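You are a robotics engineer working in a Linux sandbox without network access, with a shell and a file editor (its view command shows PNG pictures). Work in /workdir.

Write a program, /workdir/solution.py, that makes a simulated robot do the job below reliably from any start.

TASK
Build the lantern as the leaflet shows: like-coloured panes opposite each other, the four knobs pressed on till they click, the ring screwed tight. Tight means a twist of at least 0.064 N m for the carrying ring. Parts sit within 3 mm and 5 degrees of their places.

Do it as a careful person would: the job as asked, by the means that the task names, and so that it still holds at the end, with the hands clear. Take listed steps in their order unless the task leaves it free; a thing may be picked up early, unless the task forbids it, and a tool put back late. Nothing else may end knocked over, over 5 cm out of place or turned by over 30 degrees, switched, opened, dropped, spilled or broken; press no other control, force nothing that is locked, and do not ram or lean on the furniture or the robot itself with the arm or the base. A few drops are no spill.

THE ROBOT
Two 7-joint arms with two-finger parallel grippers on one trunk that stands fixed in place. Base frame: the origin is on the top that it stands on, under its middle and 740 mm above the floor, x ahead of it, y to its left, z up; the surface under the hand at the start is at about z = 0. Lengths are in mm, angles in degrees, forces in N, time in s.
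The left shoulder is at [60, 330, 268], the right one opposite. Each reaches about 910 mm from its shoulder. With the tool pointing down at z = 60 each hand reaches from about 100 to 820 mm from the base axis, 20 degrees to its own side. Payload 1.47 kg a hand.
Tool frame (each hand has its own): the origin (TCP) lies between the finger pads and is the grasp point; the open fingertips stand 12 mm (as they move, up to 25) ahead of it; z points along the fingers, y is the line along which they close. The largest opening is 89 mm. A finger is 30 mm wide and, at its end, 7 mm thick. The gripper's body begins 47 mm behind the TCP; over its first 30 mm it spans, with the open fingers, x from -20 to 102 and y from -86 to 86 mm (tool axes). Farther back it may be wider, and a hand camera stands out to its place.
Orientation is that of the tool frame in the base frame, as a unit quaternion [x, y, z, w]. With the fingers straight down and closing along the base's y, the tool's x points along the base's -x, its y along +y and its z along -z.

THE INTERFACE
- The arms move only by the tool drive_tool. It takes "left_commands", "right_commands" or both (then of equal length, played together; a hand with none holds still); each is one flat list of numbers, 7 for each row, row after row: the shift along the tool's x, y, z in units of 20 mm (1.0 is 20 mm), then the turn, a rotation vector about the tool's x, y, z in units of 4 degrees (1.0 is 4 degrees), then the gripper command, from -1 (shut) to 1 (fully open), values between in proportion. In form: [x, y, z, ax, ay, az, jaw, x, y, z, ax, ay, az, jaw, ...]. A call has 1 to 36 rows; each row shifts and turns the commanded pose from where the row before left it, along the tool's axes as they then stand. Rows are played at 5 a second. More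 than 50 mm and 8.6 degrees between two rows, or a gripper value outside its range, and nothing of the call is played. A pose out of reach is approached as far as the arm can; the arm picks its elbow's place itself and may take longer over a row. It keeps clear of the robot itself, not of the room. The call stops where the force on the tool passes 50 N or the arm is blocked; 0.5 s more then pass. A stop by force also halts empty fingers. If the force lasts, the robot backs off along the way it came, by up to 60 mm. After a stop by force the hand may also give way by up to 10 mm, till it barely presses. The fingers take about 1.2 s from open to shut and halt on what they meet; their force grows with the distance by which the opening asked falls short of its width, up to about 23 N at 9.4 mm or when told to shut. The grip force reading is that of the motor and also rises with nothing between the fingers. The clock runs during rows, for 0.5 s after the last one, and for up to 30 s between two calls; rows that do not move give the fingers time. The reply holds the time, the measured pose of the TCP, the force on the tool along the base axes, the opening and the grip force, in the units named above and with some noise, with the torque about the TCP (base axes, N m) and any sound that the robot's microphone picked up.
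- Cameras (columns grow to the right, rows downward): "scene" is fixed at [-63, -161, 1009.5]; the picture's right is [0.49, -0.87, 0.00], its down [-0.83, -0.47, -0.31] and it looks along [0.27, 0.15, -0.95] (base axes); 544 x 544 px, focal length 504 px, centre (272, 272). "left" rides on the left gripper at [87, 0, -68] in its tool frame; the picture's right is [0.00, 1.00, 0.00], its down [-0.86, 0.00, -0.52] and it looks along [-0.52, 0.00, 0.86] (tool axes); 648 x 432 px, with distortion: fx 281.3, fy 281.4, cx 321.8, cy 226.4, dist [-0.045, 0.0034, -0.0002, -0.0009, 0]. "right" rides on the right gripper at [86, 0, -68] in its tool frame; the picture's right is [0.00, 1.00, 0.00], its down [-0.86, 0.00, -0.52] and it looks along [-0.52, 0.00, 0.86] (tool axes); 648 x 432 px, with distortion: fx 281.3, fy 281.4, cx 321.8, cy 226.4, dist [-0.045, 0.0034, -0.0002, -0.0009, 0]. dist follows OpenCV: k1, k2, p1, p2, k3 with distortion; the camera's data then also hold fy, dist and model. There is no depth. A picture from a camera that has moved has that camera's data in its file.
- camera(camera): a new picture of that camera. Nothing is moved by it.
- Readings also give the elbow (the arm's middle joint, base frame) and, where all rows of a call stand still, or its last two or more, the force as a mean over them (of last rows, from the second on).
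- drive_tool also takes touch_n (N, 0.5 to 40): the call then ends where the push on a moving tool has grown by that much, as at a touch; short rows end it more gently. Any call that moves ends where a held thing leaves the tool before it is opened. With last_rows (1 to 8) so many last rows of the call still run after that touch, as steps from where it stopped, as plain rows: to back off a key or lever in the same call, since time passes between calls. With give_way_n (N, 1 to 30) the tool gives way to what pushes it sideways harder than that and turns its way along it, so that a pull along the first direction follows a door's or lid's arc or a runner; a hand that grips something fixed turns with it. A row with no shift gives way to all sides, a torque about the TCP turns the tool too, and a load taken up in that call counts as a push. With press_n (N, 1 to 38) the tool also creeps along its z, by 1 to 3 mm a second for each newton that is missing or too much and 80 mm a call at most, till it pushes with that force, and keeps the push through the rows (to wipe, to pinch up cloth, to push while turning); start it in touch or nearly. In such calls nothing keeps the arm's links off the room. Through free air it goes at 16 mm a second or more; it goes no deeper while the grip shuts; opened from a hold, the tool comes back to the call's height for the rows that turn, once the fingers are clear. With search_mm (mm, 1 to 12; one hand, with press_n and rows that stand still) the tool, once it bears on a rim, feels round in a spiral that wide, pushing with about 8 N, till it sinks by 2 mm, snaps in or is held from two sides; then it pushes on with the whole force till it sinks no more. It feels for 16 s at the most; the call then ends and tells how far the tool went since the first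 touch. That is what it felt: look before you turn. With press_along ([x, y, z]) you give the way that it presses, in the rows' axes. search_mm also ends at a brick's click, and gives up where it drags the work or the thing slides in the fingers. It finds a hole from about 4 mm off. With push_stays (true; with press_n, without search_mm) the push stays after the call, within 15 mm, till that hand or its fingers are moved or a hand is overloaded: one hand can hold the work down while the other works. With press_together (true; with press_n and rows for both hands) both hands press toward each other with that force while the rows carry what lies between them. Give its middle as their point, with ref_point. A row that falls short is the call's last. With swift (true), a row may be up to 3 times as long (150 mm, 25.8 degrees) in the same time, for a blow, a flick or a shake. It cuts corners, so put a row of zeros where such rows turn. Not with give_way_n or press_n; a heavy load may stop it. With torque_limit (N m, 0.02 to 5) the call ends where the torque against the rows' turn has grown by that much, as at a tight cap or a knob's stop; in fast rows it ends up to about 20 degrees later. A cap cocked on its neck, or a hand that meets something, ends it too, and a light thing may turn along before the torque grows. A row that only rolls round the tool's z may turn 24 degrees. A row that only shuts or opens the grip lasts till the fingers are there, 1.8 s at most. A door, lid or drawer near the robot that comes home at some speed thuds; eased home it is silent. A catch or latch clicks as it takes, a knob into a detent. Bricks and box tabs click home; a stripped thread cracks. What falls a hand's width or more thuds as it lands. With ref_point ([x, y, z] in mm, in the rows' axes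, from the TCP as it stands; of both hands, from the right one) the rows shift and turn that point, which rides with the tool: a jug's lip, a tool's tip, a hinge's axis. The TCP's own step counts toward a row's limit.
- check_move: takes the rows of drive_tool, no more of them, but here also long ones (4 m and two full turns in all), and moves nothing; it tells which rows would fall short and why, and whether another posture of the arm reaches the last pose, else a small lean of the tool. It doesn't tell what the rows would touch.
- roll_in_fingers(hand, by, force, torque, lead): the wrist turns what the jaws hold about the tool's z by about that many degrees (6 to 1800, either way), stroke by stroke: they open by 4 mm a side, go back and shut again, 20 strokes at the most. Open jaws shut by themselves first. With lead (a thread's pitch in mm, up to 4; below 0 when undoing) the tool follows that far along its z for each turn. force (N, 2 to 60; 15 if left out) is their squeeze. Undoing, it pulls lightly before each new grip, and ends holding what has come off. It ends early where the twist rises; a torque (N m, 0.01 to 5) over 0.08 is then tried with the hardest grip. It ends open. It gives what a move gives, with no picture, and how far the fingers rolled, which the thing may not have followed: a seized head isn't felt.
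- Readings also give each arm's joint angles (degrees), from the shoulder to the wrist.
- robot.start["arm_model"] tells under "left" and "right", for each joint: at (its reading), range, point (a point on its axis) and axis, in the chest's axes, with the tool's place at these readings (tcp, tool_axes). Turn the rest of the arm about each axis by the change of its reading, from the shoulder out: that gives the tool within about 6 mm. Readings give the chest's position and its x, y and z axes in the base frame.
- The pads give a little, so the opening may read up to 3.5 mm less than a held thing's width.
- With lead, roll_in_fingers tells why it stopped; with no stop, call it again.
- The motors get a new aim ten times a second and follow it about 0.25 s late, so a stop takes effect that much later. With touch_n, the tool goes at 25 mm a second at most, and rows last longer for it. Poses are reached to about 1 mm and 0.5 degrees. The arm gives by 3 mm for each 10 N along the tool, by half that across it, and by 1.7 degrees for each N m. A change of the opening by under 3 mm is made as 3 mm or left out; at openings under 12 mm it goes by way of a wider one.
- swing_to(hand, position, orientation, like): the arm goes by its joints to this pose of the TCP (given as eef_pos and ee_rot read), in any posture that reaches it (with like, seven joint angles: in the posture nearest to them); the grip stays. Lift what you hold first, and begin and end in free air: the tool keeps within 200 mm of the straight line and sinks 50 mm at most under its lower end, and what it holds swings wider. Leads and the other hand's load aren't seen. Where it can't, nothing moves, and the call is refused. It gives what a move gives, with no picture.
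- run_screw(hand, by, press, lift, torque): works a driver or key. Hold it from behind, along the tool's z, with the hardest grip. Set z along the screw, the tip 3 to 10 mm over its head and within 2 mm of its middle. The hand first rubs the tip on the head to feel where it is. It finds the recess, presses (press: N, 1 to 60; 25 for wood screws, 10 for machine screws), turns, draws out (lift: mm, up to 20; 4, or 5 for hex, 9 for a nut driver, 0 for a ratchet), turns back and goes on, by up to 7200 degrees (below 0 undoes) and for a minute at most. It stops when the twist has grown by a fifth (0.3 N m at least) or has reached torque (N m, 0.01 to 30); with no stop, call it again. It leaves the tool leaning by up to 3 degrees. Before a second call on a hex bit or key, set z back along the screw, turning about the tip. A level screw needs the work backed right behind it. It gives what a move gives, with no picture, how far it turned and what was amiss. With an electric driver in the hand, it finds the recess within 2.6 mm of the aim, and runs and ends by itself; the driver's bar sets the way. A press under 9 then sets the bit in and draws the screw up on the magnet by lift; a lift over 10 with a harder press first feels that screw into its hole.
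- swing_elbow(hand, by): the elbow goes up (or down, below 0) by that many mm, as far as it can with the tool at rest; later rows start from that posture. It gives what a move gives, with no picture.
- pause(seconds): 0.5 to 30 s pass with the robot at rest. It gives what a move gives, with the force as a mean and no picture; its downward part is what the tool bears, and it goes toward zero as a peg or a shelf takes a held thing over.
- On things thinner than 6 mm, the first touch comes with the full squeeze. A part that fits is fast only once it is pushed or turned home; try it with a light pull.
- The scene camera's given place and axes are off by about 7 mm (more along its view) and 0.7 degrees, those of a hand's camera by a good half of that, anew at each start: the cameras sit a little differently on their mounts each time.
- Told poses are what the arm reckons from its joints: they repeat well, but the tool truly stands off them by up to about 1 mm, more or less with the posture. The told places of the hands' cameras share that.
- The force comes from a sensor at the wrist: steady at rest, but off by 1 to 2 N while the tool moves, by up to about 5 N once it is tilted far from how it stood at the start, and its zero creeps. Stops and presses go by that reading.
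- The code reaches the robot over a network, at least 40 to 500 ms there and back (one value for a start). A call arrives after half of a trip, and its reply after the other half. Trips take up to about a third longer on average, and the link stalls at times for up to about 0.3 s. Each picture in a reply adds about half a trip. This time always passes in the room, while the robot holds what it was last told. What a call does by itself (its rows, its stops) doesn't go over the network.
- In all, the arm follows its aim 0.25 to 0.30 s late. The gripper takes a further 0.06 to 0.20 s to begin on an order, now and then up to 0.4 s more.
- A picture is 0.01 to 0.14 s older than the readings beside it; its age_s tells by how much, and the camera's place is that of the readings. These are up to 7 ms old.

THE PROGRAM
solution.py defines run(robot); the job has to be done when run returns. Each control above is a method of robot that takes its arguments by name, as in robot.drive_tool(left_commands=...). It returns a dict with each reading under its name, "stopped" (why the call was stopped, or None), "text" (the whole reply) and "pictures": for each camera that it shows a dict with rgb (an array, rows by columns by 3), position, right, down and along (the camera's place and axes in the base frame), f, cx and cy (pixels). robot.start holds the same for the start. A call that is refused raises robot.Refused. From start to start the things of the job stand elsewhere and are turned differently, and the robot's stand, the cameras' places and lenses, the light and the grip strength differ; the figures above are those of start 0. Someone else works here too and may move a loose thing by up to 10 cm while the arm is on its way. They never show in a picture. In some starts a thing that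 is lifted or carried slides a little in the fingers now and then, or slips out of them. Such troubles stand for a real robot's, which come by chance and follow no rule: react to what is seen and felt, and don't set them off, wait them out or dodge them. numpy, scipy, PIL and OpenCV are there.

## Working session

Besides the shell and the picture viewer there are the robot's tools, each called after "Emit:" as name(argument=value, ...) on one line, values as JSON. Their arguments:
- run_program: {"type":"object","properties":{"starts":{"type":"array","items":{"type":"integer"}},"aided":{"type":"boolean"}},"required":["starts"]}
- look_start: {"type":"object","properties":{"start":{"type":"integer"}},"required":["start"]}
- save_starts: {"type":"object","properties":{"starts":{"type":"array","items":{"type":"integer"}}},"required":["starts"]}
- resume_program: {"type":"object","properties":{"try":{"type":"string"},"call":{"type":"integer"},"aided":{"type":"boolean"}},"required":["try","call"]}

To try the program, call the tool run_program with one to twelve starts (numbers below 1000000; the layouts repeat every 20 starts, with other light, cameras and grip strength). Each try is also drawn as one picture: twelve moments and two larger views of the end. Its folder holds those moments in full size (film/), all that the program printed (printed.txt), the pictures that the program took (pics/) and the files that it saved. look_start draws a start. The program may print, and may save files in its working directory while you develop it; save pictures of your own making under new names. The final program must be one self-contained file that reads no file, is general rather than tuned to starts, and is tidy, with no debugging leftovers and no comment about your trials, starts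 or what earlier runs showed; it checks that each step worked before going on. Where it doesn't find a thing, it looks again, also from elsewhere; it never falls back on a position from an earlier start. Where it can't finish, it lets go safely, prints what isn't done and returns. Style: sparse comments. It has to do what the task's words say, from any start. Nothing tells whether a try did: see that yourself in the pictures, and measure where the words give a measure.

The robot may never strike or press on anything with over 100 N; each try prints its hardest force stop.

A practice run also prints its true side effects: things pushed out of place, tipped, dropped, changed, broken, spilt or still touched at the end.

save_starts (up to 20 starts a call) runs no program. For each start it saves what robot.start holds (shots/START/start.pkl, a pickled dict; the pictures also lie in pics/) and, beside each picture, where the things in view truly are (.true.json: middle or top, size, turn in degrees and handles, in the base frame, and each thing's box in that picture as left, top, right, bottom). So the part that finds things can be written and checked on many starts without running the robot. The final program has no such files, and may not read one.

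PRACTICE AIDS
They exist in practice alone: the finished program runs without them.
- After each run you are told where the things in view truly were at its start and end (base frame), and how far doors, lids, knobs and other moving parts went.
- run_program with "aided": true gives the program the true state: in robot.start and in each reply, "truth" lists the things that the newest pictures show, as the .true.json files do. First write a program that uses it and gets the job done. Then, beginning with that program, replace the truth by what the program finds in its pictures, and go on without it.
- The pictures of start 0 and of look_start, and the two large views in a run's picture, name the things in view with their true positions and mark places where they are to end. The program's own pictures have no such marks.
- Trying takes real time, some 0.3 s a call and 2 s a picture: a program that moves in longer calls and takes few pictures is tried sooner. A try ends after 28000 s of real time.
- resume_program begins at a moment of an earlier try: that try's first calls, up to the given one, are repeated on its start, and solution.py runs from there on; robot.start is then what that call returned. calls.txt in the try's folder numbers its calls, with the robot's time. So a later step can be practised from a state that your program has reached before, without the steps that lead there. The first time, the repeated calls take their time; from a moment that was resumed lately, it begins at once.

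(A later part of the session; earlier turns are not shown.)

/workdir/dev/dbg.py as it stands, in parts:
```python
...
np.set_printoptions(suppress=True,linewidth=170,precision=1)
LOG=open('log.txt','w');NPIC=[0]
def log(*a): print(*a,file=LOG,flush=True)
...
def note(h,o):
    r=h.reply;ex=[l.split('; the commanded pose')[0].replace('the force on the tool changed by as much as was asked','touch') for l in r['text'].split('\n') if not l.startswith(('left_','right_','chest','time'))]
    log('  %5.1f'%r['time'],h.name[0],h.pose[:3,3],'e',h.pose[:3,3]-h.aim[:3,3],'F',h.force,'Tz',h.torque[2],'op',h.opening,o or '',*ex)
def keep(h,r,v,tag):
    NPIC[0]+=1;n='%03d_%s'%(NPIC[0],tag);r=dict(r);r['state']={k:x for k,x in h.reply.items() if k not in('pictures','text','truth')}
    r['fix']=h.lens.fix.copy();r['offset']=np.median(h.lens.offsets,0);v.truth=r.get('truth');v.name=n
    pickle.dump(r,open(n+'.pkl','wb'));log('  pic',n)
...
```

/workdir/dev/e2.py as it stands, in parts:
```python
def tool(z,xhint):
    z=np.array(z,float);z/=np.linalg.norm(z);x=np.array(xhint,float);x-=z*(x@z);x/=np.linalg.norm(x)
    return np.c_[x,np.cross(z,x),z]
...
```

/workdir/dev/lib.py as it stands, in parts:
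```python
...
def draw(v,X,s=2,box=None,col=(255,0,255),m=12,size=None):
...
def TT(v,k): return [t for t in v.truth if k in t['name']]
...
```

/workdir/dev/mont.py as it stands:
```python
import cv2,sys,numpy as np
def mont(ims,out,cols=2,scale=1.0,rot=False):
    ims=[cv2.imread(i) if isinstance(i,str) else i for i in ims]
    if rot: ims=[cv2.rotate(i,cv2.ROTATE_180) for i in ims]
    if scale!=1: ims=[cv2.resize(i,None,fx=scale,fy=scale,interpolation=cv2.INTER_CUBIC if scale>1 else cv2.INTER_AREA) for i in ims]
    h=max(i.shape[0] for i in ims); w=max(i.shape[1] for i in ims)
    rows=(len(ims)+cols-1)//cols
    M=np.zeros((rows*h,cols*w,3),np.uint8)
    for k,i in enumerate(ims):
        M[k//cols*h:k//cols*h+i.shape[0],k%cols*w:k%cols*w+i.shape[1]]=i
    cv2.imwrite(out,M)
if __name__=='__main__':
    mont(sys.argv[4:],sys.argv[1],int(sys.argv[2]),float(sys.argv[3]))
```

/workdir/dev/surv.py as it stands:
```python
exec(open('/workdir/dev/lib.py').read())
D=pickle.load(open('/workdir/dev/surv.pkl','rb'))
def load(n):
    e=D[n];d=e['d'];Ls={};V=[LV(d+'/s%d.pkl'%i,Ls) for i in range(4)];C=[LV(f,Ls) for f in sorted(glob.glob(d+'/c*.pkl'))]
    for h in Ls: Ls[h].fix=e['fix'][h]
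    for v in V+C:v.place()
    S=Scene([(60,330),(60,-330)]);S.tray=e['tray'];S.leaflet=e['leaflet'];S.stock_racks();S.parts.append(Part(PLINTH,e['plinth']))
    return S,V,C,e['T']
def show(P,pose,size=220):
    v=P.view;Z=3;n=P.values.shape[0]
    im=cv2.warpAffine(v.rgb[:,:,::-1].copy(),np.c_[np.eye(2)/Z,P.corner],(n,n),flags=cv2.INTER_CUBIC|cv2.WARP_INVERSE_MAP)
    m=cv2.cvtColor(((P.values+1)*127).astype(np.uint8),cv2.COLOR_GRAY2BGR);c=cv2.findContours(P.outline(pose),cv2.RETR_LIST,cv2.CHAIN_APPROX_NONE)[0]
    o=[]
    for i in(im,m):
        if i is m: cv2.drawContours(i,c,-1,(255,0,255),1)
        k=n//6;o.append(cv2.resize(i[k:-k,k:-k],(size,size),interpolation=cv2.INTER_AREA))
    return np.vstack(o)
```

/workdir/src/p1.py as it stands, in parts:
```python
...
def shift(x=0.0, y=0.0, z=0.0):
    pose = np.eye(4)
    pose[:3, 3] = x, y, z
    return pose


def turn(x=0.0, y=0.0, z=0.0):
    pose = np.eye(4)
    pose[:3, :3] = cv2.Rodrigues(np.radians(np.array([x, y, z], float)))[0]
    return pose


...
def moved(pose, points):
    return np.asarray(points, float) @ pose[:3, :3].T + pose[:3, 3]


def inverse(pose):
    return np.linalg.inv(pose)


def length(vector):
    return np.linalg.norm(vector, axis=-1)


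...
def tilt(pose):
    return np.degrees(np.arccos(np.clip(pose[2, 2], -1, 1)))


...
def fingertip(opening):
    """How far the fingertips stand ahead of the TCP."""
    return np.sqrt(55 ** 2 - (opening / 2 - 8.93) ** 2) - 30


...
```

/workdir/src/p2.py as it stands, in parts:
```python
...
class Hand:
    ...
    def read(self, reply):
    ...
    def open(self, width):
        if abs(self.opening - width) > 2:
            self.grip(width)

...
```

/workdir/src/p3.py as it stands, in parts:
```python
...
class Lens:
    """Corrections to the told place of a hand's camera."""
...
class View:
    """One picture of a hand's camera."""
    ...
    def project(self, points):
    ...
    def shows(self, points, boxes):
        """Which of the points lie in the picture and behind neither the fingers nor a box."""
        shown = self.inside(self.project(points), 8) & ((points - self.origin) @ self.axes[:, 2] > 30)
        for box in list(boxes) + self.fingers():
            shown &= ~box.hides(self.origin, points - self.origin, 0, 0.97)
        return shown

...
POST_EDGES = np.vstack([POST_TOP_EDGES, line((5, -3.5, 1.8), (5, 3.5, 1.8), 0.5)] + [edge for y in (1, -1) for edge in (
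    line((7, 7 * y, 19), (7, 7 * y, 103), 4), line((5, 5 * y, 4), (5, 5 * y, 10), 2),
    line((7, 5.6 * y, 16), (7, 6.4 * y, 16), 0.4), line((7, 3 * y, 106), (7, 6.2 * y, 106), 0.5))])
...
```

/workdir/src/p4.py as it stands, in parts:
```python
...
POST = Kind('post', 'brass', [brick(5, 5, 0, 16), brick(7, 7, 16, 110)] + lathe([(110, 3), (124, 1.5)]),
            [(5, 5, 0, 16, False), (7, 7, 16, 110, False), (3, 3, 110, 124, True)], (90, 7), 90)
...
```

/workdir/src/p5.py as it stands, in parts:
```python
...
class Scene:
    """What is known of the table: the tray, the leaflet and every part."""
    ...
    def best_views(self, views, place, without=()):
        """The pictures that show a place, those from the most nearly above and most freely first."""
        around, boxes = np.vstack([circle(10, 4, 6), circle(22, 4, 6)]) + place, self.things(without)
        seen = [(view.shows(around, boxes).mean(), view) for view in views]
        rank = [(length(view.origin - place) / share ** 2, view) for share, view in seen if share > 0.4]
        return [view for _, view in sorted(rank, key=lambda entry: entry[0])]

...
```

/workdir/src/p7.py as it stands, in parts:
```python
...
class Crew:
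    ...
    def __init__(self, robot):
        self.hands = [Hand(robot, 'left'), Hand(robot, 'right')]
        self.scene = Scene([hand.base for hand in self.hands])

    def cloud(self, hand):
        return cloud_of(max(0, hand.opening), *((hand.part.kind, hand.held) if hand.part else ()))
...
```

Emit:
run_program(starts=[41,46], aided=true)

```text
start 41: the program ran to its end; ended at 341 s after 192 calls; force stops 0; side effects: ln post0 is still touched; picture: runs/013_start41/film.png
truly, at the start (base frame, mm): lantern plinth middle [226.0, 157.0, 34.0], turned 46.0 degrees; copper oil burner middle [398.0, 159.0, 28.0], turned -170.0 degrees; grooved post middle [393.0, 470.0, 78.0], turned -89.0 degrees; red jali pane middle [372.0, -14.0, 63.0], turned 1.0 degrees; grooved post middle [394.0, 420.0, 78.0], turned -89.0 degrees; green jali pane middle [374.0, -114.0, 63.0], turned 1.0 degrees; grooved post middle [395.0, 370.0, 78.0], turned -89.0 degrees; red jali pane middle [373.0, -64.0, 63.0], turned 1.0 degrees; grooved post middle [396.0, 320.0, 78.0], turned -89.0 degrees; green jali pane middle [375.0, -164.0, 63.0], turned 1.0 degrees; domed lantern roof middle [274.0, 398.0, 53.0], turned -89.0 degrees; acorn knob middle [285.0, -111.0, 20.0], turned 146.0 degrees; acorn knob middle [249.0, -13.0, 20.0], turned 153.0 degrees; acorn knob middle [303.0, 14.0, 20.0], turned -160.0 degrees; acorn knob middle [298.0, -226.0, 8.0], turned -47.0 degrees; carrying ring middle [339.0, 303.0, 18.0], turned -147.0 degrees
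truly, at the end (base frame, mm): lantern plinth middle [289.0, 148.0, 34.0], turned 91.0 degrees; copper oil burner middle [288.0, 148.0, 66.0], turned -92.0 degrees; grooved post middle [245.0, 200.0, 93.0], turned -89.0 degrees; red jali pane middle [373.0, -14.0, 63.0], turned 1.0 degrees; grooved post middle [394.0, 420.0, 78.0], turned -89.0 degrees; green jali pane middle [375.0, -114.0, 63.0], turned 1.0 degrees; grooved post middle [395.0, 370.0, 78.0], turned -89.0 degrees; red jali pane middle [374.0, -64.0, 63.0], turned 1.0 degrees; grooved post middle [396.0, 320.0, 78.0], turned -89.0 degrees; green jali pane middle [376.0, -163.0, 63.0], turned 1.0 degrees; domed lantern roof middle [274.0, 398.0, 53.0], turned -89.0 degrees; acorn knob middle [285.0, -110.0, 20.0], turned 146.0 degrees; acorn knob middle [249.0, -13.0, 20.0], turned 153.0 degrees; acorn knob middle [303.0, 14.0, 20.0], turned -160.0 degrees; acorn knob middle [298.0, -226.0, 8.0], turned -47.0 degrees; carrying ring middle [339.0, 303.0, 18.0], turned -147.0 degrees
Not finished: the post does not go into its seat

start 46: the program ran to its end; ended at 633 s after 429 calls; force stops 0; side effects: ln knob0 is still touched; picture: runs/013_start46/film.png
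truly, at the start (base frame, mm): lantern plinth middle [266.0, 114.0, 34.0], turned 28.0 degrees; copper oil burner middle [435.0, 11.0, 28.0], turned -167.0 degrees; grooved post middle [401.0, 416.0, 78.0], turned -90.0 degrees; red jali pane middle [371.0, -71.0, 63.0], turned 0.0 degrees; grooved post middle [401.0, 366.0, 78.0], turned -90.0 degrees; green jali pane middle [371.0, -171.0, 63.0], turned 0.0 degrees; grooved post middle [401.0, 316.0, 78.0], turned -90.0 degrees; red jali pane middle [371.0, -121.0, 63.0], turned 0.0 degrees; grooved post middle [401.0, 266.0, 78.0], turned -90.0 degrees; green jali pane middle [371.0, -221.0, 63.0], turned 0.0 degrees; domed lantern roof middle [281.0, 346.0, 53.0], turned -90.0 degrees; acorn knob middle [227.0, -166.0, 20.0], turned -31.0 degrees; acorn knob middle [307.0, -106.0, 20.0], turned -59.0 degrees; acorn knob middle [303.0, -174.0, 20.0], turned -23.0 degrees; acorn knob middle [283.0, -19.0, 20.0], turned 35.0 degrees; carrying ring middle [466.0, 294.0, 6.0], turned 12.0 degrees
truly, at the end (base frame, mm): lantern plinth middle [302.0, 135.0, 34.0], turned 0.0 degrees; grooved post middle [258.0, 91.0, 96.0], turned 180.0 degrees; red jali pane middle [302.0, 177.0, 97.0], turned 0.0 degrees; grooved post middle [345.0, 178.0, 96.0], turned -90.0 degrees; green jali pane middle [345.0, 134.0, 97.0], turned 90.0 degrees; grooved post middle [259.0, 177.0, 96.0], turned -91.0 degrees; grooved post middle [345.0, 91.0, 96.0], turned -90.0 degrees; green jali pane middle [258.0, 134.0, 97.0], turned 90.0 degrees; domed lantern roof middle [302.0, 134.0, 178.0], turned -90.0 degrees; acorn knob middle [346.0, 178.0, 165.0], turned 32.0 degrees; acorn knob middle [307.0, -106.0, 20.0], turned -59.0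 degrees; acorn knob middle [303.0, -174.0, 20.0], turned -23.0 degrees; acorn knob middle [284.0, -19.0, 20.0], turned 35.0 degrees; lantern set board middle [331.0, 96.0, 16.0], turned -90.0 degrees; jali lantern leaflet middle [611.0, 59.0, 133.0], turned -90.0 degrees
Not finished: the knob does not go into its seat
```

```bash
cd /workdir; cat > dev/lg.sh <<'E'
# dev/lg.sh RUN [all]  : log without the motion lines
if [ -z "$2" ]; then grep -vE '^ +[0-9]+\.[0-9] [lr] \[|^  pic|^ route|ident|redness' runs/$1/log.txt | cut -c1-200; else cut -c1-260 runs/$1/log.txt; fi
E
bash dev/lg.sh 013_start46 | head -150
```

```text
STEP survey
fingers 0.90625 [-2.2 -0.1  2.5  0.1 -0.1  0. ]
fingers 0.8671875 [-2.6 -2.9  4.5  0.1  0.2 -0.1]
plinth 0.69864935 0.8915094339622641 (265.7 112.4 12.1 | yaw 28.3 tilt 0.2 dir 52)
plinth 0.8769353 0.8380503144654088 (266.6 113.8 11.9 | yaw 28.3 tilt 0.2 dir 180)
calibrated right 0.8671497584541062 [-2.8 -3.2  4.7  0.   0.2 -0.2] (266.7 113.8 11.7 | yaw 28.3 tilt 0.2 dir -169)
plinth 0.8749675 0.8207547169811321 (265.7 114.2 11.0 | yaw 28.3 tilt 0.1 dir -64)
calibrated left 0.9214975845410628 [-2.   0.5  2.9  0.3 -0.2  0.2] (265.8 114.2 11.3 | yaw 28.2 tilt 0.1 dir -166)
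  loose burner at [437.2  10.9  28. ] tilt 0 dir 0 TRUE d [ 2.2 -0.1  0. ] tilt 0 yaw -167.0
  loose knob at [ 307.6 -106.6   20. ] tilt 87 dir -160 TRUE d [ 0.6 -0.6  0. ] tilt 87 yaw -59.0
  loose knob at [ 303.8 -174.5   20. ] tilt 87 dir 79 TRUE d [ 0.8 -0.5  0. ] tilt 87 yaw -23.0
  loose knob at [ 228.2 -166.6   20. ] tilt 87 dir -129 TRUE d [ 1.2 -0.6  0. ] tilt 87 yaw -31.0
  loose knob at [284.  -20.4  20. ] tilt 87 dir -66 TRUE d [ 1.  -1.4  0. ] tilt 87 yaw 35.0
  loose ring at [467.1 293.5   6.3] tilt 99 dir -76 TRUE d [ 1.1 -0.5  0.3] tilt 99 yaw 12.0
tray (331.7 95.3 -0.0 | yaw 0.0 tilt 0.0 dir -131) leaflet (515.9 58.6 0.0 | yaw 0.4 tilt 0.0 dir 127)
STEP set_plinth
SITE (301.7 135.3 12.0 | yaw 0.0 tilt 0.0 dir -131) plinth (265.8 114.2 11.3 | yaw 28.2 tilt 0.1 dir -166)
TIDY ring [467.1 293.5   6.3]
  sight plinth (265.9 114.5 11.4 | yaw -61.9 tilt 0.1 dir -141) matched 0.82
  loose plinth at [265.9 114.5  32.9] tilt 0 dir -141 TRUE d [-0.1  0.5 -1.1] tilt 0 yaw 28.0
  sight plinth (301.2 135.2 11.4 | yaw -90.0 tilt 0.1 dir 154) matched 0.94
STEP tidy
TIDY ring [467.1 293.5   6.3]
STEP mount burner [ 0.  0. 38.]
  loose burner at [436.5  12.   28. ] tilt 0 dir 0 TRUE d [1.5 1.  0. ] tilt 0 yaw -167.0
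  sight burner (438.9 8.0 12.0 | yaw 136.0 tilt 0.0 dir 0) fill 0.79 con 1.41
  loose burner at [438.9   8.   28. ] tilt 0 dir 0 TRUE d [ 3.9 -3.   0. ] tilt 0 yaw -167.0
  load burner [ 0.8  0.7 -1.2] [-0.   6.4  0. ] q 0.70
  load burner [ 1.3 -0.8 -0.5] [ 0.  -1.5 -0. ] q 0.93
  lantern [ 0.8 -0.8  0.2] 0.2 matched 0.87
  short by 2.2
  fitted burner at [302.  134.4  66. ] tilt 0 dir -81 TRUE d [-0.  -0.6  0. ] tilt 0 yaw 131.0
STEP mount post [ 43. -43.  22.]
  sight post (400.8 415.9 16.2 | yaw -89.8 tilt 0.4 dir 99) matched 0.82
  loose post at [400.7 416.3  78.2] tilt 0 dir 99 TRUE d [-0.3  0.3  0.2] tilt 0 yaw -90.0
  load post [ 3.   0.2 -2.9] [-0.2 -0.5 -0. ] q 0.49
  load post [-2.6 -0.3  6.3] [ 0.2 -1.5  0.1] q 0.63
  lantern [-1.1  0.7 -0.6] -0.3 matched 0.89
  short by -1.0
  fitted post at [257.9  92.1  96. ] tilt 0 dir 163 TRUE d [-0.1  0.1  0. ] tilt 0 yaw -180.0
  verify [ 1.8 -0.4 -0.2] 0.90
STEP mount post [43. 43. 22.]
  sight post (400.9 267.0 15.9 | yaw -89.5 tilt 0.1 dir 150) matched 0.74
  loose post at [400.8 267.1  77.9] tilt 0 dir 150 TRUE d [-0.2  1.1 -0.1] tilt 0 yaw -90.0
  load post [1.1 0.1 1.2] [-0.2 -2.  -0.1] q 0.57
  load post [-0.4  0.2  0.1] [-0.1  0.1 -0.2] q 0.74
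  lantern [ 0.7 -0.6  0.5] -0.2 matched 0.71
  short by -1.0
  fitted post at [344.4  91.3  96. ] tilt 0 dir -91 TRUE d [-0.6 -0.7  0. ] tilt 0 yaw -90.0
  verify [ 0.   2.  -0.3] 0.88
STEP mount post [-43. -43.  22.]
  sight post (401.1 316.3 16.3 | yaw -89.9 tilt 0.2 dir 111) matched 0.67
  loose post at [401.  316.6  78.3] tilt 0 dir 111 TRUE d [0.  0.6 0.3] tilt 0 yaw -90.0
  load post [3.4 0.1 7.5] [-0.  -1.1 -0. ] q 0.58
  load post [-1.2 -0.1  6.1] [-0.   0.2  0. ] q 0.63
  lantern [-0.4  0.5 -0.6] 0.3 matched 0.71
  short by 17.3
  short by -1.2
  fitted post at [258.2 178.   96. ] tilt 0 dir 90 TRUE d [-0.8  0.   0. ] tilt 0 yaw -90.0
  verify [ 0.1  0.9 -0. ] 0.79
STEP mount post [-43.  43.  22.]
  sight post (400.9 366.3 16.1 | yaw -89.7 tilt 0.2 dir 111) matched 0.85
  loose post at [400.9 366.5  78.1] tilt 0 dir 111 TRUE d [-0.1  0.5  0.1] tilt 0 yaw -90.0
  load post [-0.4 -0.   1.4] [-0.1 -1.8  0. ] q 0.45
  load post [ 3.1  0.2 -0.8] [-0.1 -1.1 -0.1] q 0.67
  lantern [-0.1 -0.1  0.8] 0.0 matched 0.51
  short by 14.8
  short by 2.9
FAILED the post does not go into its seat
STEP mount post [-43.  43.  22.]
  load post [-2.4 -0.1 -0.2] [ 0.1  0.6 -0. ] q 0.68
  lantern [0.1 0.  0.7] -0.1 matched 0.57
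  short by -0.1
  fitted post at [344.2 178.   96. ] tilt 0 dir -79 TRUE d [-0.8 -0.   0. ] tilt 0 yaw -90.0
  verify [ 0.4  1.  -0.1] 0.73
STEP tidy
TIDY ring [467.1 293.5   6.3]
STEP mount pane [-43.   0.  38.] True
  sight pane (369.9 -70.0 16.3 | yaw 179.8 tilt 0.0 dir 88) matched 0.45
  loose pane at [369.9 -70.   62.8] tilt 0 dir 88 TRUE d [-1.1  1.  -0.2] tilt 3 yaw 0.0
  load pane [-0.8 -0.   0.4] [-0.2 -0.3  0.1] q 0.80
  load pane [-0.2  0.1  0.2] [-0.   0.  -0.2] q 0.84
  lantern [-0.2 -0.4  0.9] -0.1 matched 0.65
  short by -0.4
  fitted pane at [301.  177.6  96.5] tilt 0 dir -180 TRUE d [-1.   0.6 -0.5] tilt 0 yaw 0.0
  verify [ 0.  -0.7  0. ] 0.77
STEP mount pane [43. -0. 38.] True
  sight pane (366.7 -120.0 16.8 | yaw 179.4 tilt 0.1 dir 167) matched 0.58
  loose pane at [ 366.5 -119.9   63.3] tilt 0 dir 167 TRUE d [-4.5  1.1  0.3] tilt 3 yaw 0.0
  load pane [-4.5  0.1  0.6] [ 0.   0.1 -0.1] q 0.86
  load pane [-0.2  0.   0.3] [-0.  -0.  -0.1] q 0.82
  lantern [0.2 0.2 1.1] 0.1 matched 0.67
  short by -0.5
  fitted pane at [301.1  91.8  96.5] tilt 0 dir 111 TRUE d [ 0.1  0.8 -0.5] tilt 0 yaw 0.0
  verify [-0.3 -0.9 -0. ] 0.87
STEP mount pane [ 0. 43. 38.] False
  sight pane (372.4 -170.4 16.3 | yaw 179.4 tilt 0.0 dir -88) matched 0.45
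  loose pane at [ 372.4 -170.4   62.8] tilt 0 dir -88 TRUE d [ 1.4  0.6 -0.2] tilt 3 yaw 0.0
  load pane [1.4 0.  0.4] [-0.3  0.   0.1] q 0.81
  load pane [-0.3 -0.1  0.2] [ 0.   0.1 -0. ] q 0.81
  lantern [ 0.8 -0.5  0.8] -0.1 matched 0.67
  short by -0.4
  fitted pane at [344.9 134.2  96.5] tilt 0 dir 83 TRUE d [-0.1  0.2 -0.5] tilt 0 yaw 90.0
  verify [-0.4 -0.1 -0.3] 0.82
STEP mount pane [ -0. -43.  38.] False
  sight pane (373.1 -220.6 16.3 | yaw 178.9 tilt 0.1 dir 78) matched 0.41
  loose pane at [ 373.1 -220.5   62.8] tilt 0 dir 78 TRUE d [2.1 1.5 0.8] tilt 3 yaw 0.0
  load pane [ 2.2 -0.2  0.4] [-0.3  0.  -0.2] q 0.84
  load pane [-0.1 -0.   0.1] [-0.  0.  0.] q 0.85
  lantern [-0.4  0.5  1. ] 0.0 matched 0.63
  short by -0.2
  fitted pane at [258.5 134.8  96.5] tilt 0 dir 132 TRUE d [ 0.5  0.8 -0.5] tilt 0 yaw 90.0
  verify [-0.3 -1.  -0.1] 0.72
STEP tidy
TIDY ring [467.1 293.5   6.3]
STEP mount roof [  0.    0.  132.5]
  sight roof (281.0 345.9 19.8 | yaw -0.0 tilt 0.0 dir -124) matched 0.95
  loose roof at [281.  345.9  52.3] tilt 0 dir -124 TRUE d [-0.  -0.1 -0.7] tilt 0 yaw -90.0
  load roof [-0.3  0.1  0.6] [ 0.2  0.  -0.1] q 0.86
  load roof [ 0.4 -0.  -0. ] [-0.2 -0.4 -0. ] q 0.83
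  lantern [ 0.4 -0.4  0.6] 0.6 matched 0.55
  short by 0.3
  fitted roof at [301.9 134.3 177. ] tilt 0 dir 51 TRUE d [-0.1  0.3 -1. ] tilt 0 yaw -90.0
  verify [-0.2  0.3  0.5] 0.91
STEP mount knob [-43.  43. 138.]
  loose knob at [ 227.5 -165.6   20. ] tilt 87 dir -132 TRUE d [0.5 0.4 0. ] tilt 87 yaw -31.0
  sight knob (236.0 -156.2 19.3 | yaw -44.3 tilt 87.0 dir -134) fill 1.00 con 1.69
  loose knob at [ 227.  -165.5   20. ] tilt 87 dir -134 TRUE d [-0.   0.5  0. ] tilt 87 yaw -31.0
  load knob [ 0.1  0.2 -1.1] [2.2 0.  0. ] q 0.41
FAILED the knob is not seen in the fingers
STEP mount knob [-43.  43. 138.]
   refused [ -10.   15.    2.  114.   47.  125. -145.] it found no way there; nothing moved
  lantern [-0.2 -0.5  0.6] 0.0 matched 0.84
  short by -0.3
FAILED the knob does not click
STEP mount knob [-43.  43. 138.]
  lantern [ 0.4 -0.4  0.7] -0.2 matched 0.85
  short by -3.9
FAILED the knob does not go into its seat
STEP mount knob [-43.  43. 138.]
  lantern [0.  0.  0.6] 0.0 matched 0.90
  short by -4.2
FAILED the knob does not go into its seat
STEP mount knob [-43.  43. 138.]
  lantern [-0.5 -0.4  0.6] -0.1 matched 0.85
  short by -4.2
FAILED the knob does not go into its seat
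```

```bash
cd /workdir && bash dev/lg.sh 013_start41 1 | awk '/STEP mount post/{c++} c==1' | head -60
```

```text
STEP mount post [ 43. -43.  22.]
 route left cost 1.9 (392.0 469.9 116.0 | yaw -88.8 tilt 180.0 dir -62) [ -23.  -23.   -0.  131.    0.   72. -112.]
  227.1 r [292.6 147.6 219.8] e [-0.5 -0.4  0.8] F [ 0.4 -0.4 -0.1] Tz -0.01 op 57.9  right joints allow a turn about the tool's z of: [300.0, -50.0]
  229.6 r [ 249.4 -540.4  399.6] e [-0.6 -0.4 -0.4] F [ 0.4 -0.2  0.2] Tz 0.0 op 57.9 {'swing': [-17.0, -38.0, -19.0, 120.0, -12.0, 97.0, -153.0]}
  231.4 l [392.3 469.8 279.6] e [ 0.3 -0.1 -0.4] F [-0.1  0.3  0.4] Tz -0.01 op 88.8 {'swing': [-23.0, -23.0, -0.0, 131.0, 0.0, 72.0, -112.0]}
  233.5 l [392.1 469.4 280. ] e [ 0.1 -0.5  0. ] F [0.  0.1 0.1] Tz -0.01 op 33.3  left joints allow a turn about the tool's z of: [70.0, -350.0]
  235.2 l [391.4 470.  179.9] e [-0.6  0.1 -0.1] F [ 0.  -0.1  0. ] Tz -0.01 op 33.3  left joints allow a turn about the tool's z of: [70.0, -340.0]
  pic 031_grab_post
  sight post (392.2 469.7 16.2 | yaw -88.7 tilt 0.3 dir 69) matched 0.91
  loose post at [392.3 470.   78.2] tilt 0 dir 69 TRUE d [-0.7 -0.   0.2] tilt 0 yaw -89.0
  236.7 l [392.8 470.1 180.3] e [ 0.4 -0.1  0.3] F [ 0.  -0.2  0.4] Tz 0.0 op 33.3  left joints allow a turn about the tool's z of: [70.0, -330.0]
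  237.9 l [392.8 470.1 158. ] e [ 0.4 -0.1  0.4] F [-0.1 -0.2  0.3] Tz -0.01 op 33.3  left joints allow a turn about the tool's z of: [70.0, -330.0]
  240.9 l [392.7 470.4 115.8] e [ 0.3  0.2 -0.2] F [-0.1  0.1  0.4] Tz -0.01 op 33.3 {'touch_n': 5} left joints allow a turn about the tool's z of: [70.0, -330.0]
  242.5 l [392.8 470.4 115.9] e [ 0.4  0.2 -0.1] F [-0.1  0.1  0.4] Tz -0.01 op 14.1  left joints allow a turn about the tool's z of: [70.0, -330.0]
  243.5 l [392.8 470.4 115.9] e [ 0.4  0.2 -0.1] F [0.  0.1 0.4] Tz -0.01 op 14.1  left joints allow a turn about the tool's z of: [70.0, -330.0]
  245.5 l [392.6 470.1 141.5] e [ 0.2 -0.1 -0.1] F [ 0.3  0.2 -1. ] Tz -0.01 op 14.1  left joints allow a turn about the tool's z of: [70.0, -330.0]
  247.1 l [392.7 469.7 180.3] e [ 0.3 -0.5  0.3] F [ 0.2  0.2 -1. ] Tz -0.01 op 14.1  left joints allow a turn about the tool's z of: [70.0, -330.0]
  pic 032_held_post
  load post [0.3 0.  0.8] [ 0.  -1.4  0. ] q 0.64
 route left cost 2.5 (244.8 188.4 134.7 | yaw -88.8 tilt 178.9 dir 90) [ 38. -50.  -0. 147.  -1.  83. -50.]
  249.3 l [390.7 470.  279.4] e [-1.3  0.1 -0.6] F [ 0.2  0.2 -0.8] Tz -0.02 op 14.1  left joints allow a turn about the tool's z of: [70.0, -350.0]
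  251.5 l [244.1 188.9 280.3] e [-0.7  0.5 -0.4] F [ 0.3  0.1 -1.2] Tz -0.01 op 14.1 {'swing': [38.0, -50.0, -0.0, 147.0, -1.0, 83.0, -50.0]}
  253.6 l [244.7 188.4 174.7] e [-0.1 -0.  -0. ] F [-0.2  0.1 -0.9] Tz -0.01 op 14.1  left joints allow a turn about the tool's z of: [190.0, -280.0]
  pic 033_over_post
  load post [ 2.3 -0.  -0.4] [ 0. -1.  0.] q 0.69
  lantern [-0.5 -0.3 -0.3] -0.2 matched 0.79
  255.1 l [244.3 189.4 174. ] e [-0.   0.5 -0.4] F [ 0.1  0.3 -1. ] Tz -0.01 op 14.1  left joints allow a turn about the tool's z of: [190.0, -280.0]
  256.5 l [244.6 189.4 155.2] e [ 0.3  0.5 -0.2] F [ 0.1  0.1 -1.4] Tz 0.0 op 14.1  left joints allow a turn about the tool's z of: [190.0, -280.0]
  258.6 l [244.6 189.1 149.5] e [0.3 0.2 4.1] F [-0.1  0.5  0.4] Tz -0.01 op 14.1 {'touch_n': 4} left joints allow a turn about the tool's z of: [190.0, -280.0] stopped in row 7 (left hand): touch
  short by 15.1
  276.0 l [245.8 187.3 146.7] e [ 1.2 -1.8 -2.8] F [-1.2  0.8  6.4] Tz -0.01 op 14.1 {'press_n': 9, 'press_along': [0.03529742328809997, 0.0073194656790054324, 0.9993500474465364], 'search_mm': 4} left joints allow a turn about the tool's z of: [190.0, -280.0]
  277.2 l [245.6 187.4 146.8] e [ 0.   0.  -2.4] F [-0.1  0.2  0.3] Tz -0.01 op 14.1  left joints allow a turn about the tool's z of: [190.0, -280.0]
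  278.2 l [246.  186.8 146.4] e [ 0.4 -0.6  1. ] F [0.7 0.3 3.1] Tz -0.02 op 14.1 {'touch_n': 4} left joints allow a turn about the tool's z of: [190.0, -280.0]
  279.4 l [246.2 186.9 146.3] e [ 0.6 -0.5 15.9] F [ 0.2 -0.4  0.3] Tz -0.02 op 14.1 {'touch_n': 6} left joints allow a turn about the tool's z of: [190.0, -280.0] stopped in row 2 (left hand): touch
  short by 11.9
FAILED the post does not go into its seat
  280.4 l [243.6 189.4 174. ] e [-0.7  0.5 -0.4] F [ 0.2  0.  -1.6] Tz -0.02 op 14.1  left joints allow a turn about the tool's z of: [190.0, -280.0]
  281.8 l [243.  189.9 280.7] e [-1.8  1.5 -0. ] F [ 0.  -0.1 -1.4] Tz -0.01 op 14.1  left joints allow a turn about the tool's z of: [230.0, -280.0]
```

```bash
cd /workdir && sed -i "s/if not l.startswith(('left_','right_','chest','time'))\]/if not l.startswith(('left_','right_','chest','time','left joints','right joints'))]/; s/'op',h.opening,o or ''/'op',h.opening,{k:v for k,v in o.items() if k!='press_along'} or ''/" dev/dbg.py && bash dev/lg.sh 013_start46 1 | sed 's/left joints allow.*\]//' | awk '/STEP mount knob/{c++} c==2' | cut -c1-250 | tail -22; ls runs/013_start46 | tr '\n' ' '
cat >> dev/lib.py <<'E'
def RV(run,n):
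    f=glob.glob('/workdir/runs/%s/%03d_*.pkl'%(run,n))[0];r=pickle.load(open(f,'rb'));h,c=list(r['pictures'].items())[0];st=r['state']
    L=Lens();L.fix=r['fix'];L.offsets=[r['offset']]*9;L.felt=r.get('felt',L.felt);v=View(c,L,np.array(st[h+'_eef_pos']),st[h+'_opening']);v.truth=r.get('truth');v.hand=h;v.state=st;v.name=f;v.held=r.get('held');v.scene=r.get('scene');return v
E
python3 - <<'E'
s=open('/workdir/dev/dbg.py').read()
s=s.replace("r['fix']=h.lens.fix.copy();","r['fix']=h.lens.fix.copy();r['felt']=h.lens.felt.copy();r['held']=h.held;S=SCENE[0];r['scene']=dict(tray=S.tray,leaflet=S.leaflet,parts=[(p.kind.name,p.pose,p.state,p.leaning,p.red) for p in S.parts]);").replace("NPIC=[0]","NPIC=[0];SCENE=[None]")
open('/workdir/dev/dbg.py','w').write(s)
s=open('/workdir/src/p7.py').read()
s=s.replace("        self.scene = Scene([hand.base for hand in self.hands])\n","        self.scene = Scene([hand.base for hand in self.hands])\n        SCENE[0] = self.scene  #D\n")
open('/workdir/src/p7.py','w').write(s)
E
```

```text
STEP mount knob [-43.  43. 138.]
 route left cost 1.6 (358.0 191.5 170.6 | yaw -137.4 tilt 93.1 dir -134) [ -10.   15.    2.  114.   47.  125. -145.]
   refused [ -10.   15.    2.  114.   47.  125. -145.] it found no way there; nothing moved
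  579.0 l [323.5  46.5 227. ] e [-0.1  0.6  0.4] F [ 0.2 -0.5 -0.1] Tz -0.08 op 15.6 {'swing': [28.0, 13.0, 4.0, 105.0, 23.0, 99.0, -102.0]}
  581.5 l [357.8 190.9 301.9] e [-0.2 -0.6 -0.1] F [ 0.  -0.8 -0.5] Tz -0.04 op 15.6 {'swing': [-10.0, 15.0, 2.0, 114.0, 47.0, 125.0, -145.0]}
  584.0 l [358.  191.9 204.6] e [0.  0.4 0. ] F [-0.2 -0.8 -0.2] Tz -0.03 op 15.6  
  pic 072_over_knob
  lantern [-0.2 -0.5  0.6] 0.0 matched 0.84
  585.1 l [357.9 190.9 204.4] e [ 0.2 -0.  -0.2] F [ 0.  -0.7 -0.3] Tz -0.04 op 15.6  
  586.4 l [357.9 190.7 185.3] e [ 0.2 -0.2 -0.3] F [ 0.1 -0.3 -0.3] Tz 0.0 op 15.6  
  588.4 l [357.8 190.8 175.6] e [ 0.1 -0.1  0. ] F [-0.2 -0.5 -0.3] Tz 0.01 op 15.6 {'touch_n': 4} 
  589.9 l [358.  190.9 170.3] e [ 0.3 -0.   3.7] F [ 0.  -0.6  1.7] Tz -0.04 op 15.6 {'touch_n': 6}  stopped in row 3 (left hand): touch
  short by -0.3
  592.2 l [358.2 190.7 163.8] e [ 0.2 -0.2 -6.5] F [-1.   0.7 24.8] Tz -0.04 op 15.6 {'press_n': 24, 'press_along': [-0.9983801231106435, -0.003815710006039419, 0.05676768565589024]} 
  593.8 l [357.8 191.2 165.9] e [-0.2  0.2 -7.6] F [-0.3 -0.6 -0.4] Tz 0.0 op 15.6  
  594.8 l [357.8 191.2 166. ] e [0.1 0.  1. ] F [-0.1 -0.9 -0.4] Tz -0.04 op 15.6  
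  595.9 l [357.8 190.9 164.7] e [ 0.  -0.2 -0.4] F [-0.2 -0.6  0. ] Tz -0.02 op 15.6  
  598.1 l [358.  191.1 163.6] e [ 0.2  0.2 -1.1] F [ 0.9  2.7 33.4] Tz -0.06 op 15.6 {'press_n': 32, 'press_along': [-0.9982994932489883, 6.802027004054745e-05, 0.058293371424684604]} 
  600.0 l [357.7 191.2 167.6] e [ -0.5  -0.6 -10. ] F [ 0.1 -0.7 -0.4] Tz -0.06 op 15.6  
FAILED the knob does not click
  600.8 l [356.5 191.1 204.5] e [-1.2  0.2 -0.1] F [-0.8 -0.4 -0.3] Tz 0.06 op 15.6  
  602.1 l [357.2 191.6 301.4] e [-0.8  0.1 -0.6] F [-0.1 -0.5 -0.7] Tz -0.01 op 15.6  
001_fingers.pkl 002_fingers.pkl 003_fingers.pkl 004_fingers.pkl 005_sweep.pkl 006_sweep.pkl 007_sweep.pkl 008_sweep.pkl 009_sweep.pkl 010_sweep.pkl 011_sweep.pkl 012_sweep.pkl 013_sweep.pkl 014_sweep.pkl 015_sweep.pkl 016_sweep.pkl 017_view.pkl 018_view.pkl 019_view.pkl 020_view.pkl 021_view.pkl 022_view.pkl 023_grab_plinth.pkl 024_plinth_down.pkl 025_view.pkl 026_view.pkl 027_grab_burner.pkl 028_held_burner.pkl 029_over_burner.pkl 030_done_burner.pkl 031_grab_post.pkl 032_held_post.pkl 033_over_post.pkl 034_done_post.pkl 035_grab_post.pkl 036_held_post.pkl 037_over_post.pkl 038_done_post.pkl 039_grab_post.pkl 040_held_post.pkl 041_over_post.pkl 042_done_post.pkl 043_grab_post.pkl 044_held_post.pkl 045_over_post.pkl 046_over_post.pkl 047_done_post.pkl 048_grab_pane.pkl 049_held_pane.pkl 050_over_pane.pkl 051_done_pane.pkl 052_grab_pane.pkl 053_held_pane.pkl 054_over_pane.pkl 055_done_pane.pkl 056_grab_pane.pkl 057_held_pane.pkl 058_over_pane.pkl 059_done_pane.pkl 060_grab_pane.pkl 061_held_pane.pkl 062_over_pane.pkl 063_done_pane.pkl 064_grab_roof.pkl 065_held_roof.pkl 066_over_roof.pkl 067_done_roof.pkl 068_view.pkl 069_view.pkl 070_grab_knob.pkl 071_held_knob.pkl 072_over_knob.pkl 073_over_knob.pkl 074_over_knob.pkl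 075_over_knob.pkl calls.txt film film.png log.txt pics printed.txt solution.py 
```

```bash
cd /workdir && cat > dev/t29.py <<'E'
exec(open('/workdir/dev/lib.py').read())
o=[]
for n in (71,72,73):
    v=RV('013_start46',n);o.append(cv2.resize(v.rgb[200:360,240:400,::-1],None,fx=2.5,fy=2.5,interpolation=cv2.INTER_CUBIC))
    print([(t['centre'],t['tilt'],t['yaw']) for t in TT(v,'knob')],v.tool[:3,3])
v=RV('013_start46',71);o.append(cv2.resize(cv2.cvtColor(((v.maps['brass']+1)*127).astype(np.uint8),8)[200:360,240:400],None,fx=2.5,fy=2.5))
v=RV('013_start46',27);c=v.project(np.array([435,11,28.])).astype(int);sl=np.s_[c[1]-80:c[1]+80,c[0]-80:c[0]+80]
o+=[cv2.resize(v.rgb[sl][...,::-1],None,fx=2.5,fy=2.5),cv2.resize(cv2.cvtColor(((v.maps['copper']+1)*127).astype(np.uint8),8)[sl],None,fx=2.5,fy=2.5)]
mont(o,'pics/a.png',3)
E
python3 dev/t29.py
```

```text
[([228.0, -166.0, 70.0], 87, -29.0), ([307.0, -106.0, 20.0], 87, -59.0), ([303.0, -174.0, 20.0], 87, -23.0), ([284.0, -19.0, 20.0], 87, 35.0)] [ 222.64 -170.76   89.47]
[([345.0, 178.0, 197.0], 1, 35.0), ([307.0, -106.0, 20.0], 87, -59.0), ([303.0, -174.0, 20.0], 87, -23.0), ([284.0, -19.0, 20.0], 87, 35.0)] [358.1  191.57 204.93]
[([345.0, 178.0, 203.0], 1, 33.0), ([307.0, -106.0, 20.0], 87, -59.0), ([303.0, -174.0, 20.0], 87, -23.0), ([284.0, -19.0, 20.0], 87, 35.0)] [358.06 190.96 204.91]
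```

View /workdir/pics/a.png

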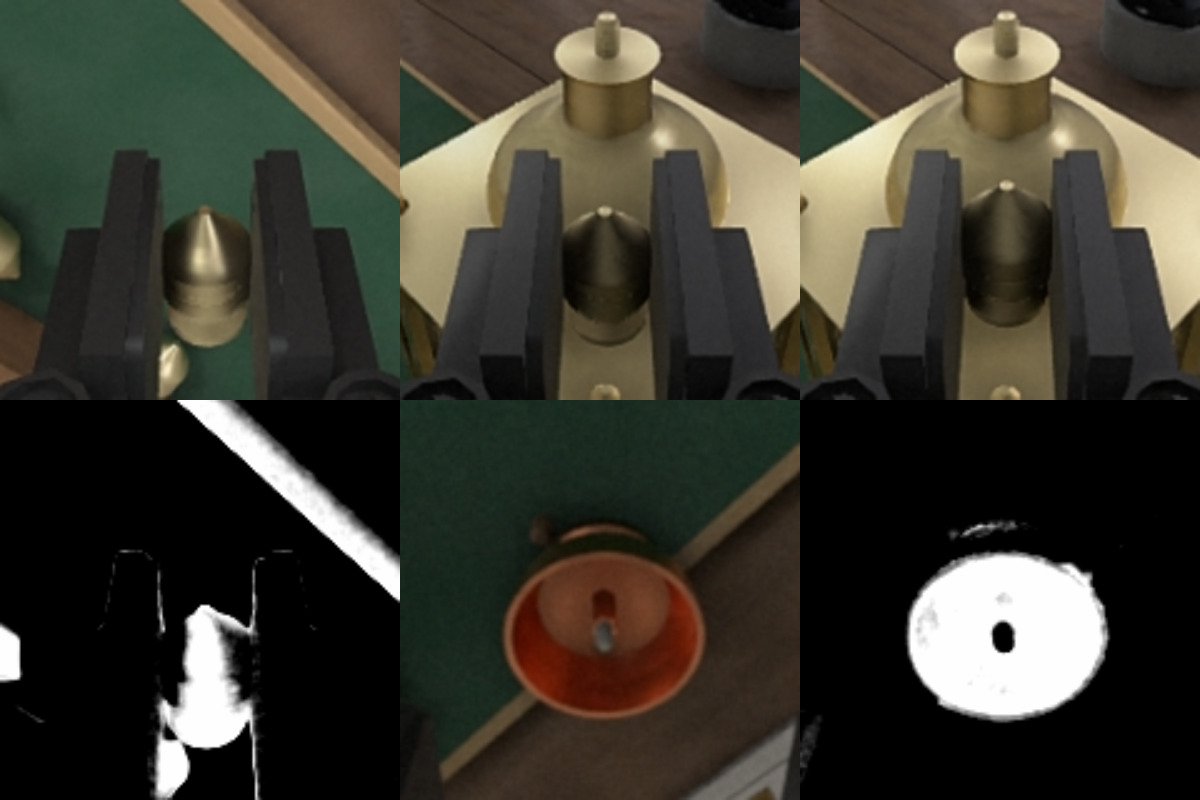

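```bash
cd /workdir && grep -v '^snap' runs/011_start12/log.txt | sed 's/the commanded pose now[^"]*//; s/the force on the tool changed by as much as was asked/touch/; s/ T \[[^]]*\]//' | cut -c1-170 | head -22; grep -n -B3 -A1 snap\' runs/01[01]_start12/log.txt | sed 's/the commanded pose now[^"]*//; s/the force on the tool changed by as much as was asked/touch/; s/ T \[[^]]*\]//' | cut -c1-220
```

```text
317.6 left swing [ -15.  -39.    0.  134.    0.   85. -105.] [329.9 399.4 329.8] [-0.1 -0.6 -0.2] F [-0.7  0.1  0.3] op 44.8 0.1 []
320.6 right swing [ 52.  -3.  -0. 117.   0.  66. -38.] [343.   27.7 250.1] [0.  0.7 0.1] F [-0.1  0.   0.2] op 30.7 0.0 []
324.0 right go [343.1  27.2 182.6] [0.1 0.2 0.6] F [-0.2  0.1  0.2] op 30.7 0.0 []
325.4 right grip [343.1  27.2 182.6] [0.1 0.2 0.6] F [0.  0.  0.3] op 15.5 27.6 []
327.6 right go [342.8  27.2 212.1] [-0.2  0.2  0.1] F [-0.4  0.1  0.1] op 15.5 28.5 []
328.8 right go [342.9  26.8 272.5] [-0.1 -0.2  0.5] F [-0.1  0.1  0.1] op 15.5 28.0 []
329.6 left swing [ -15.  -39.    0.  134.    0.   85. -105.] [330.  399.4 329.7] [ 0.  -0.6 -0.3] F [-0.7  0.   0.3] op 44.8 0.0 []
331.4 right go [342.4 113.3 270.6] [-0.6  0.3  0.6] F [-0.2 -0.1  0.4] op 15.5 27.8 []
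332.8 right go [343.2 113.2 205.7] [0.2 0.2 0.7] F [ 0.3 -0.1  0.2] op 15.5 27.9 []
338.6 right go [343.3 113.3 182.4] [0.3 0.3 7.4] F [ 0.2 -0.3  1.1] op 15.5 27.4 ["stopped in row 26 (right hand): touch; "]
340.0 right grip [343.3 113.3 182.3] [ 0.   0.  -0.1] F [ 0.1 -0.1  0.4] op 30.7 0.0 []
341.0 right go [342.8 112.7 232. ] [-0.5 -0.6 -0.4] F [ 0.  -0.2 -0.2] op 30.7 0.0 []
342.6 right grip [342.8 112.8 232.6] [-0.5 -0.5  0.2] F [ 0.  -0.1  0.2] op 0.0 23.1 []
350.1 right go [343.3 113.3 199.9] [0.3 0.3 4.9] F [ 0.1 -0.4  1. ] op 0.0 21.6 ["stopped in row 35 (right hand): touch; "]
355.5 right go [344.2 115.9 198.5] [ 0.9  2.6 10.6] F [-0.9 -0.9 16.5] op 0.0 22.0 []
356.5 right go [342.7 112.7 267.7] [-0.6 -0.6 -0.2] F [0.  0.  0.5] op 0.0 22.7 []
   T acorn knob [192.0, -257.0, 13.0] 169.0 0
   T acorn knob [343.0, 113.0, 163.0] -145.0 0
   T acorn knob [380.0, -259.0, 20.0] -118.0 87
358.0 right grip [342.4 113.  268.2] [-0.9 -0.3  0.3] F [0.1 0.  0.3] op 30.7 0.1 []
360.4 right swing [ 29. -72.   0. 158.   0.  93. -61.] [ 192.  -256.7  259.8] [ 0.   0.3 -0.2] F [0.  0.5 0.4] op 30.7 0.1 []
362.7 right go [ 193.5 -255.4   81.2] [ 1.5  1.6 21.2] F [0.4 0.3 0.2] op 30.7 0.0 []
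runs/010_start12/log.txt-15-280.0 right go [257.    9.  170.6] [0.  0.3 2.6] F [1.5 0.1 3.1] op 15.5 28.0 ["stopped in row 20 (right hand): touch; "]
runs/010_start12/log.txt-16-281.2 right rest [256.9   9.  170.6] [-0.1  0.   0. ] F [1.3 0.4 3.1] op 15.5 27.7 []
runs/010_start12/log.txt-17-snap k0_touchL
runs/010_start12/log.txt:18:285.9 right go [255.4   9.6 168. ] [-1.6  0.6  7.4] F [ 2.6  0.1 18.5] op 15.5 28.2 ['heard: snap']
runs/010_start12/log.txt-19-287.1 right rest [255.3   9.5 168. ] [-1.7  0.5  7.4] F [ 2.4  0.  18.7] op 15.5 27.9 []
```

```bash
cd /workdir && cat > dev/t30.py <<'E'
exec(open('/workdir/dev/lib.py').read())
o=[]
for run,n in (('013_start46',32),('013_start46',33),('013_start46',40),('013_start46',41),('013_start41',32),('013_start41',33)):
    v=RV(run,n);t=min(TT(v,'post'),key=lambda t:length(v.tool[:2,3]-t['centre'][:2]))
    held=turn(x=180)@shift(z=-75-fingertip(14));P=v.tool@held
    print(n,moved(inverse(v.tool),t['centre'])-moved(held,POST.middle),t['tilt'],180-tilt(v.tool))
    E=POST_EDGES[v.shows(moved(P,POST_EDGES[:,:3]),[])]
    o.append(draw(v,moved(P,E[:,:3]),3,(290,130,356,330)))
mont(o,'pics/a.png',6)
E
python3 dev/t30.py
```

```text
32 [ 0.7  -0.71 -0.78] 0 0.21858290638971312
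33 [ 1.03 -0.7   2.12] 1 0.8928145685398761
40 [ 0.74  0.04 12.98] 0 0.22690583105011797
41 [ 2.02 -0.25 14.55] 1 1.1883859073526253
32 [ 0.36 -0.22 -0.02] 0 0.5569092137918972
33 [-0.17 -0.18 -0.09] 2 1.104224278322107
```

View /workdir/pics/a.png

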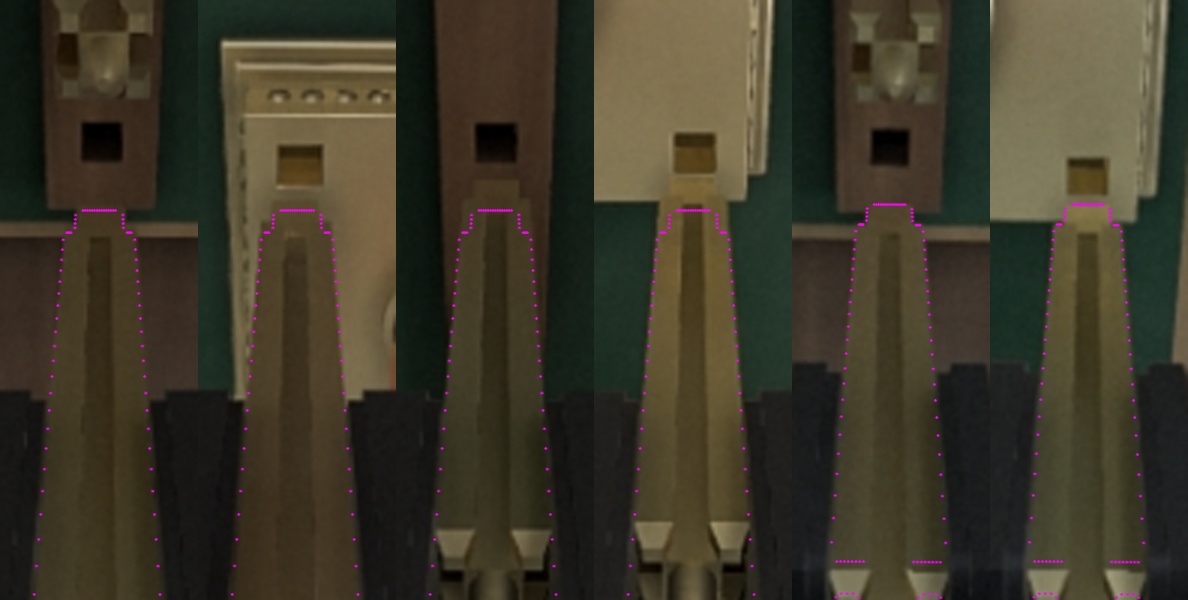

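```bash
cd /workdir && cat > dev/t31.py <<'E'
exec(open('/workdir/dev/surv.py').read())
o=[]
for n in (20,25,27,28,29,35,38,39):
    S,V,C,T=load(n);t=[t for t in T if 'burner' in t['name']][0];c=np.array(t['centre']);v=S.best_views(V+C,c)[0]
    u=v.project(c).astype(int);k=int(38*281/length(c-v.origin));sl=np.s_[max(0,u[1]-k):u[1]+k,max(0,u[0]-k):u[0]+k]
    g=lambda m:cv2.cvtColor((m*255).clip(0,255).astype(np.uint8),8)
    o.append(np.vstack([cv2.resize(i[sl],(170,170),interpolation=cv2.INTER_CUBIC) for i in ((255*(v.rgb[...,::-1]/255)**.7).astype(np.uint8),g((v.maps['copper']+1)/2),g((v.maps['red']+.2)/1.4),g((v.maps['dark']+1)/2))]))
mont(o,'pics/a.png',8)
E
python3 dev/t31.py
```

```text
(no output)
```

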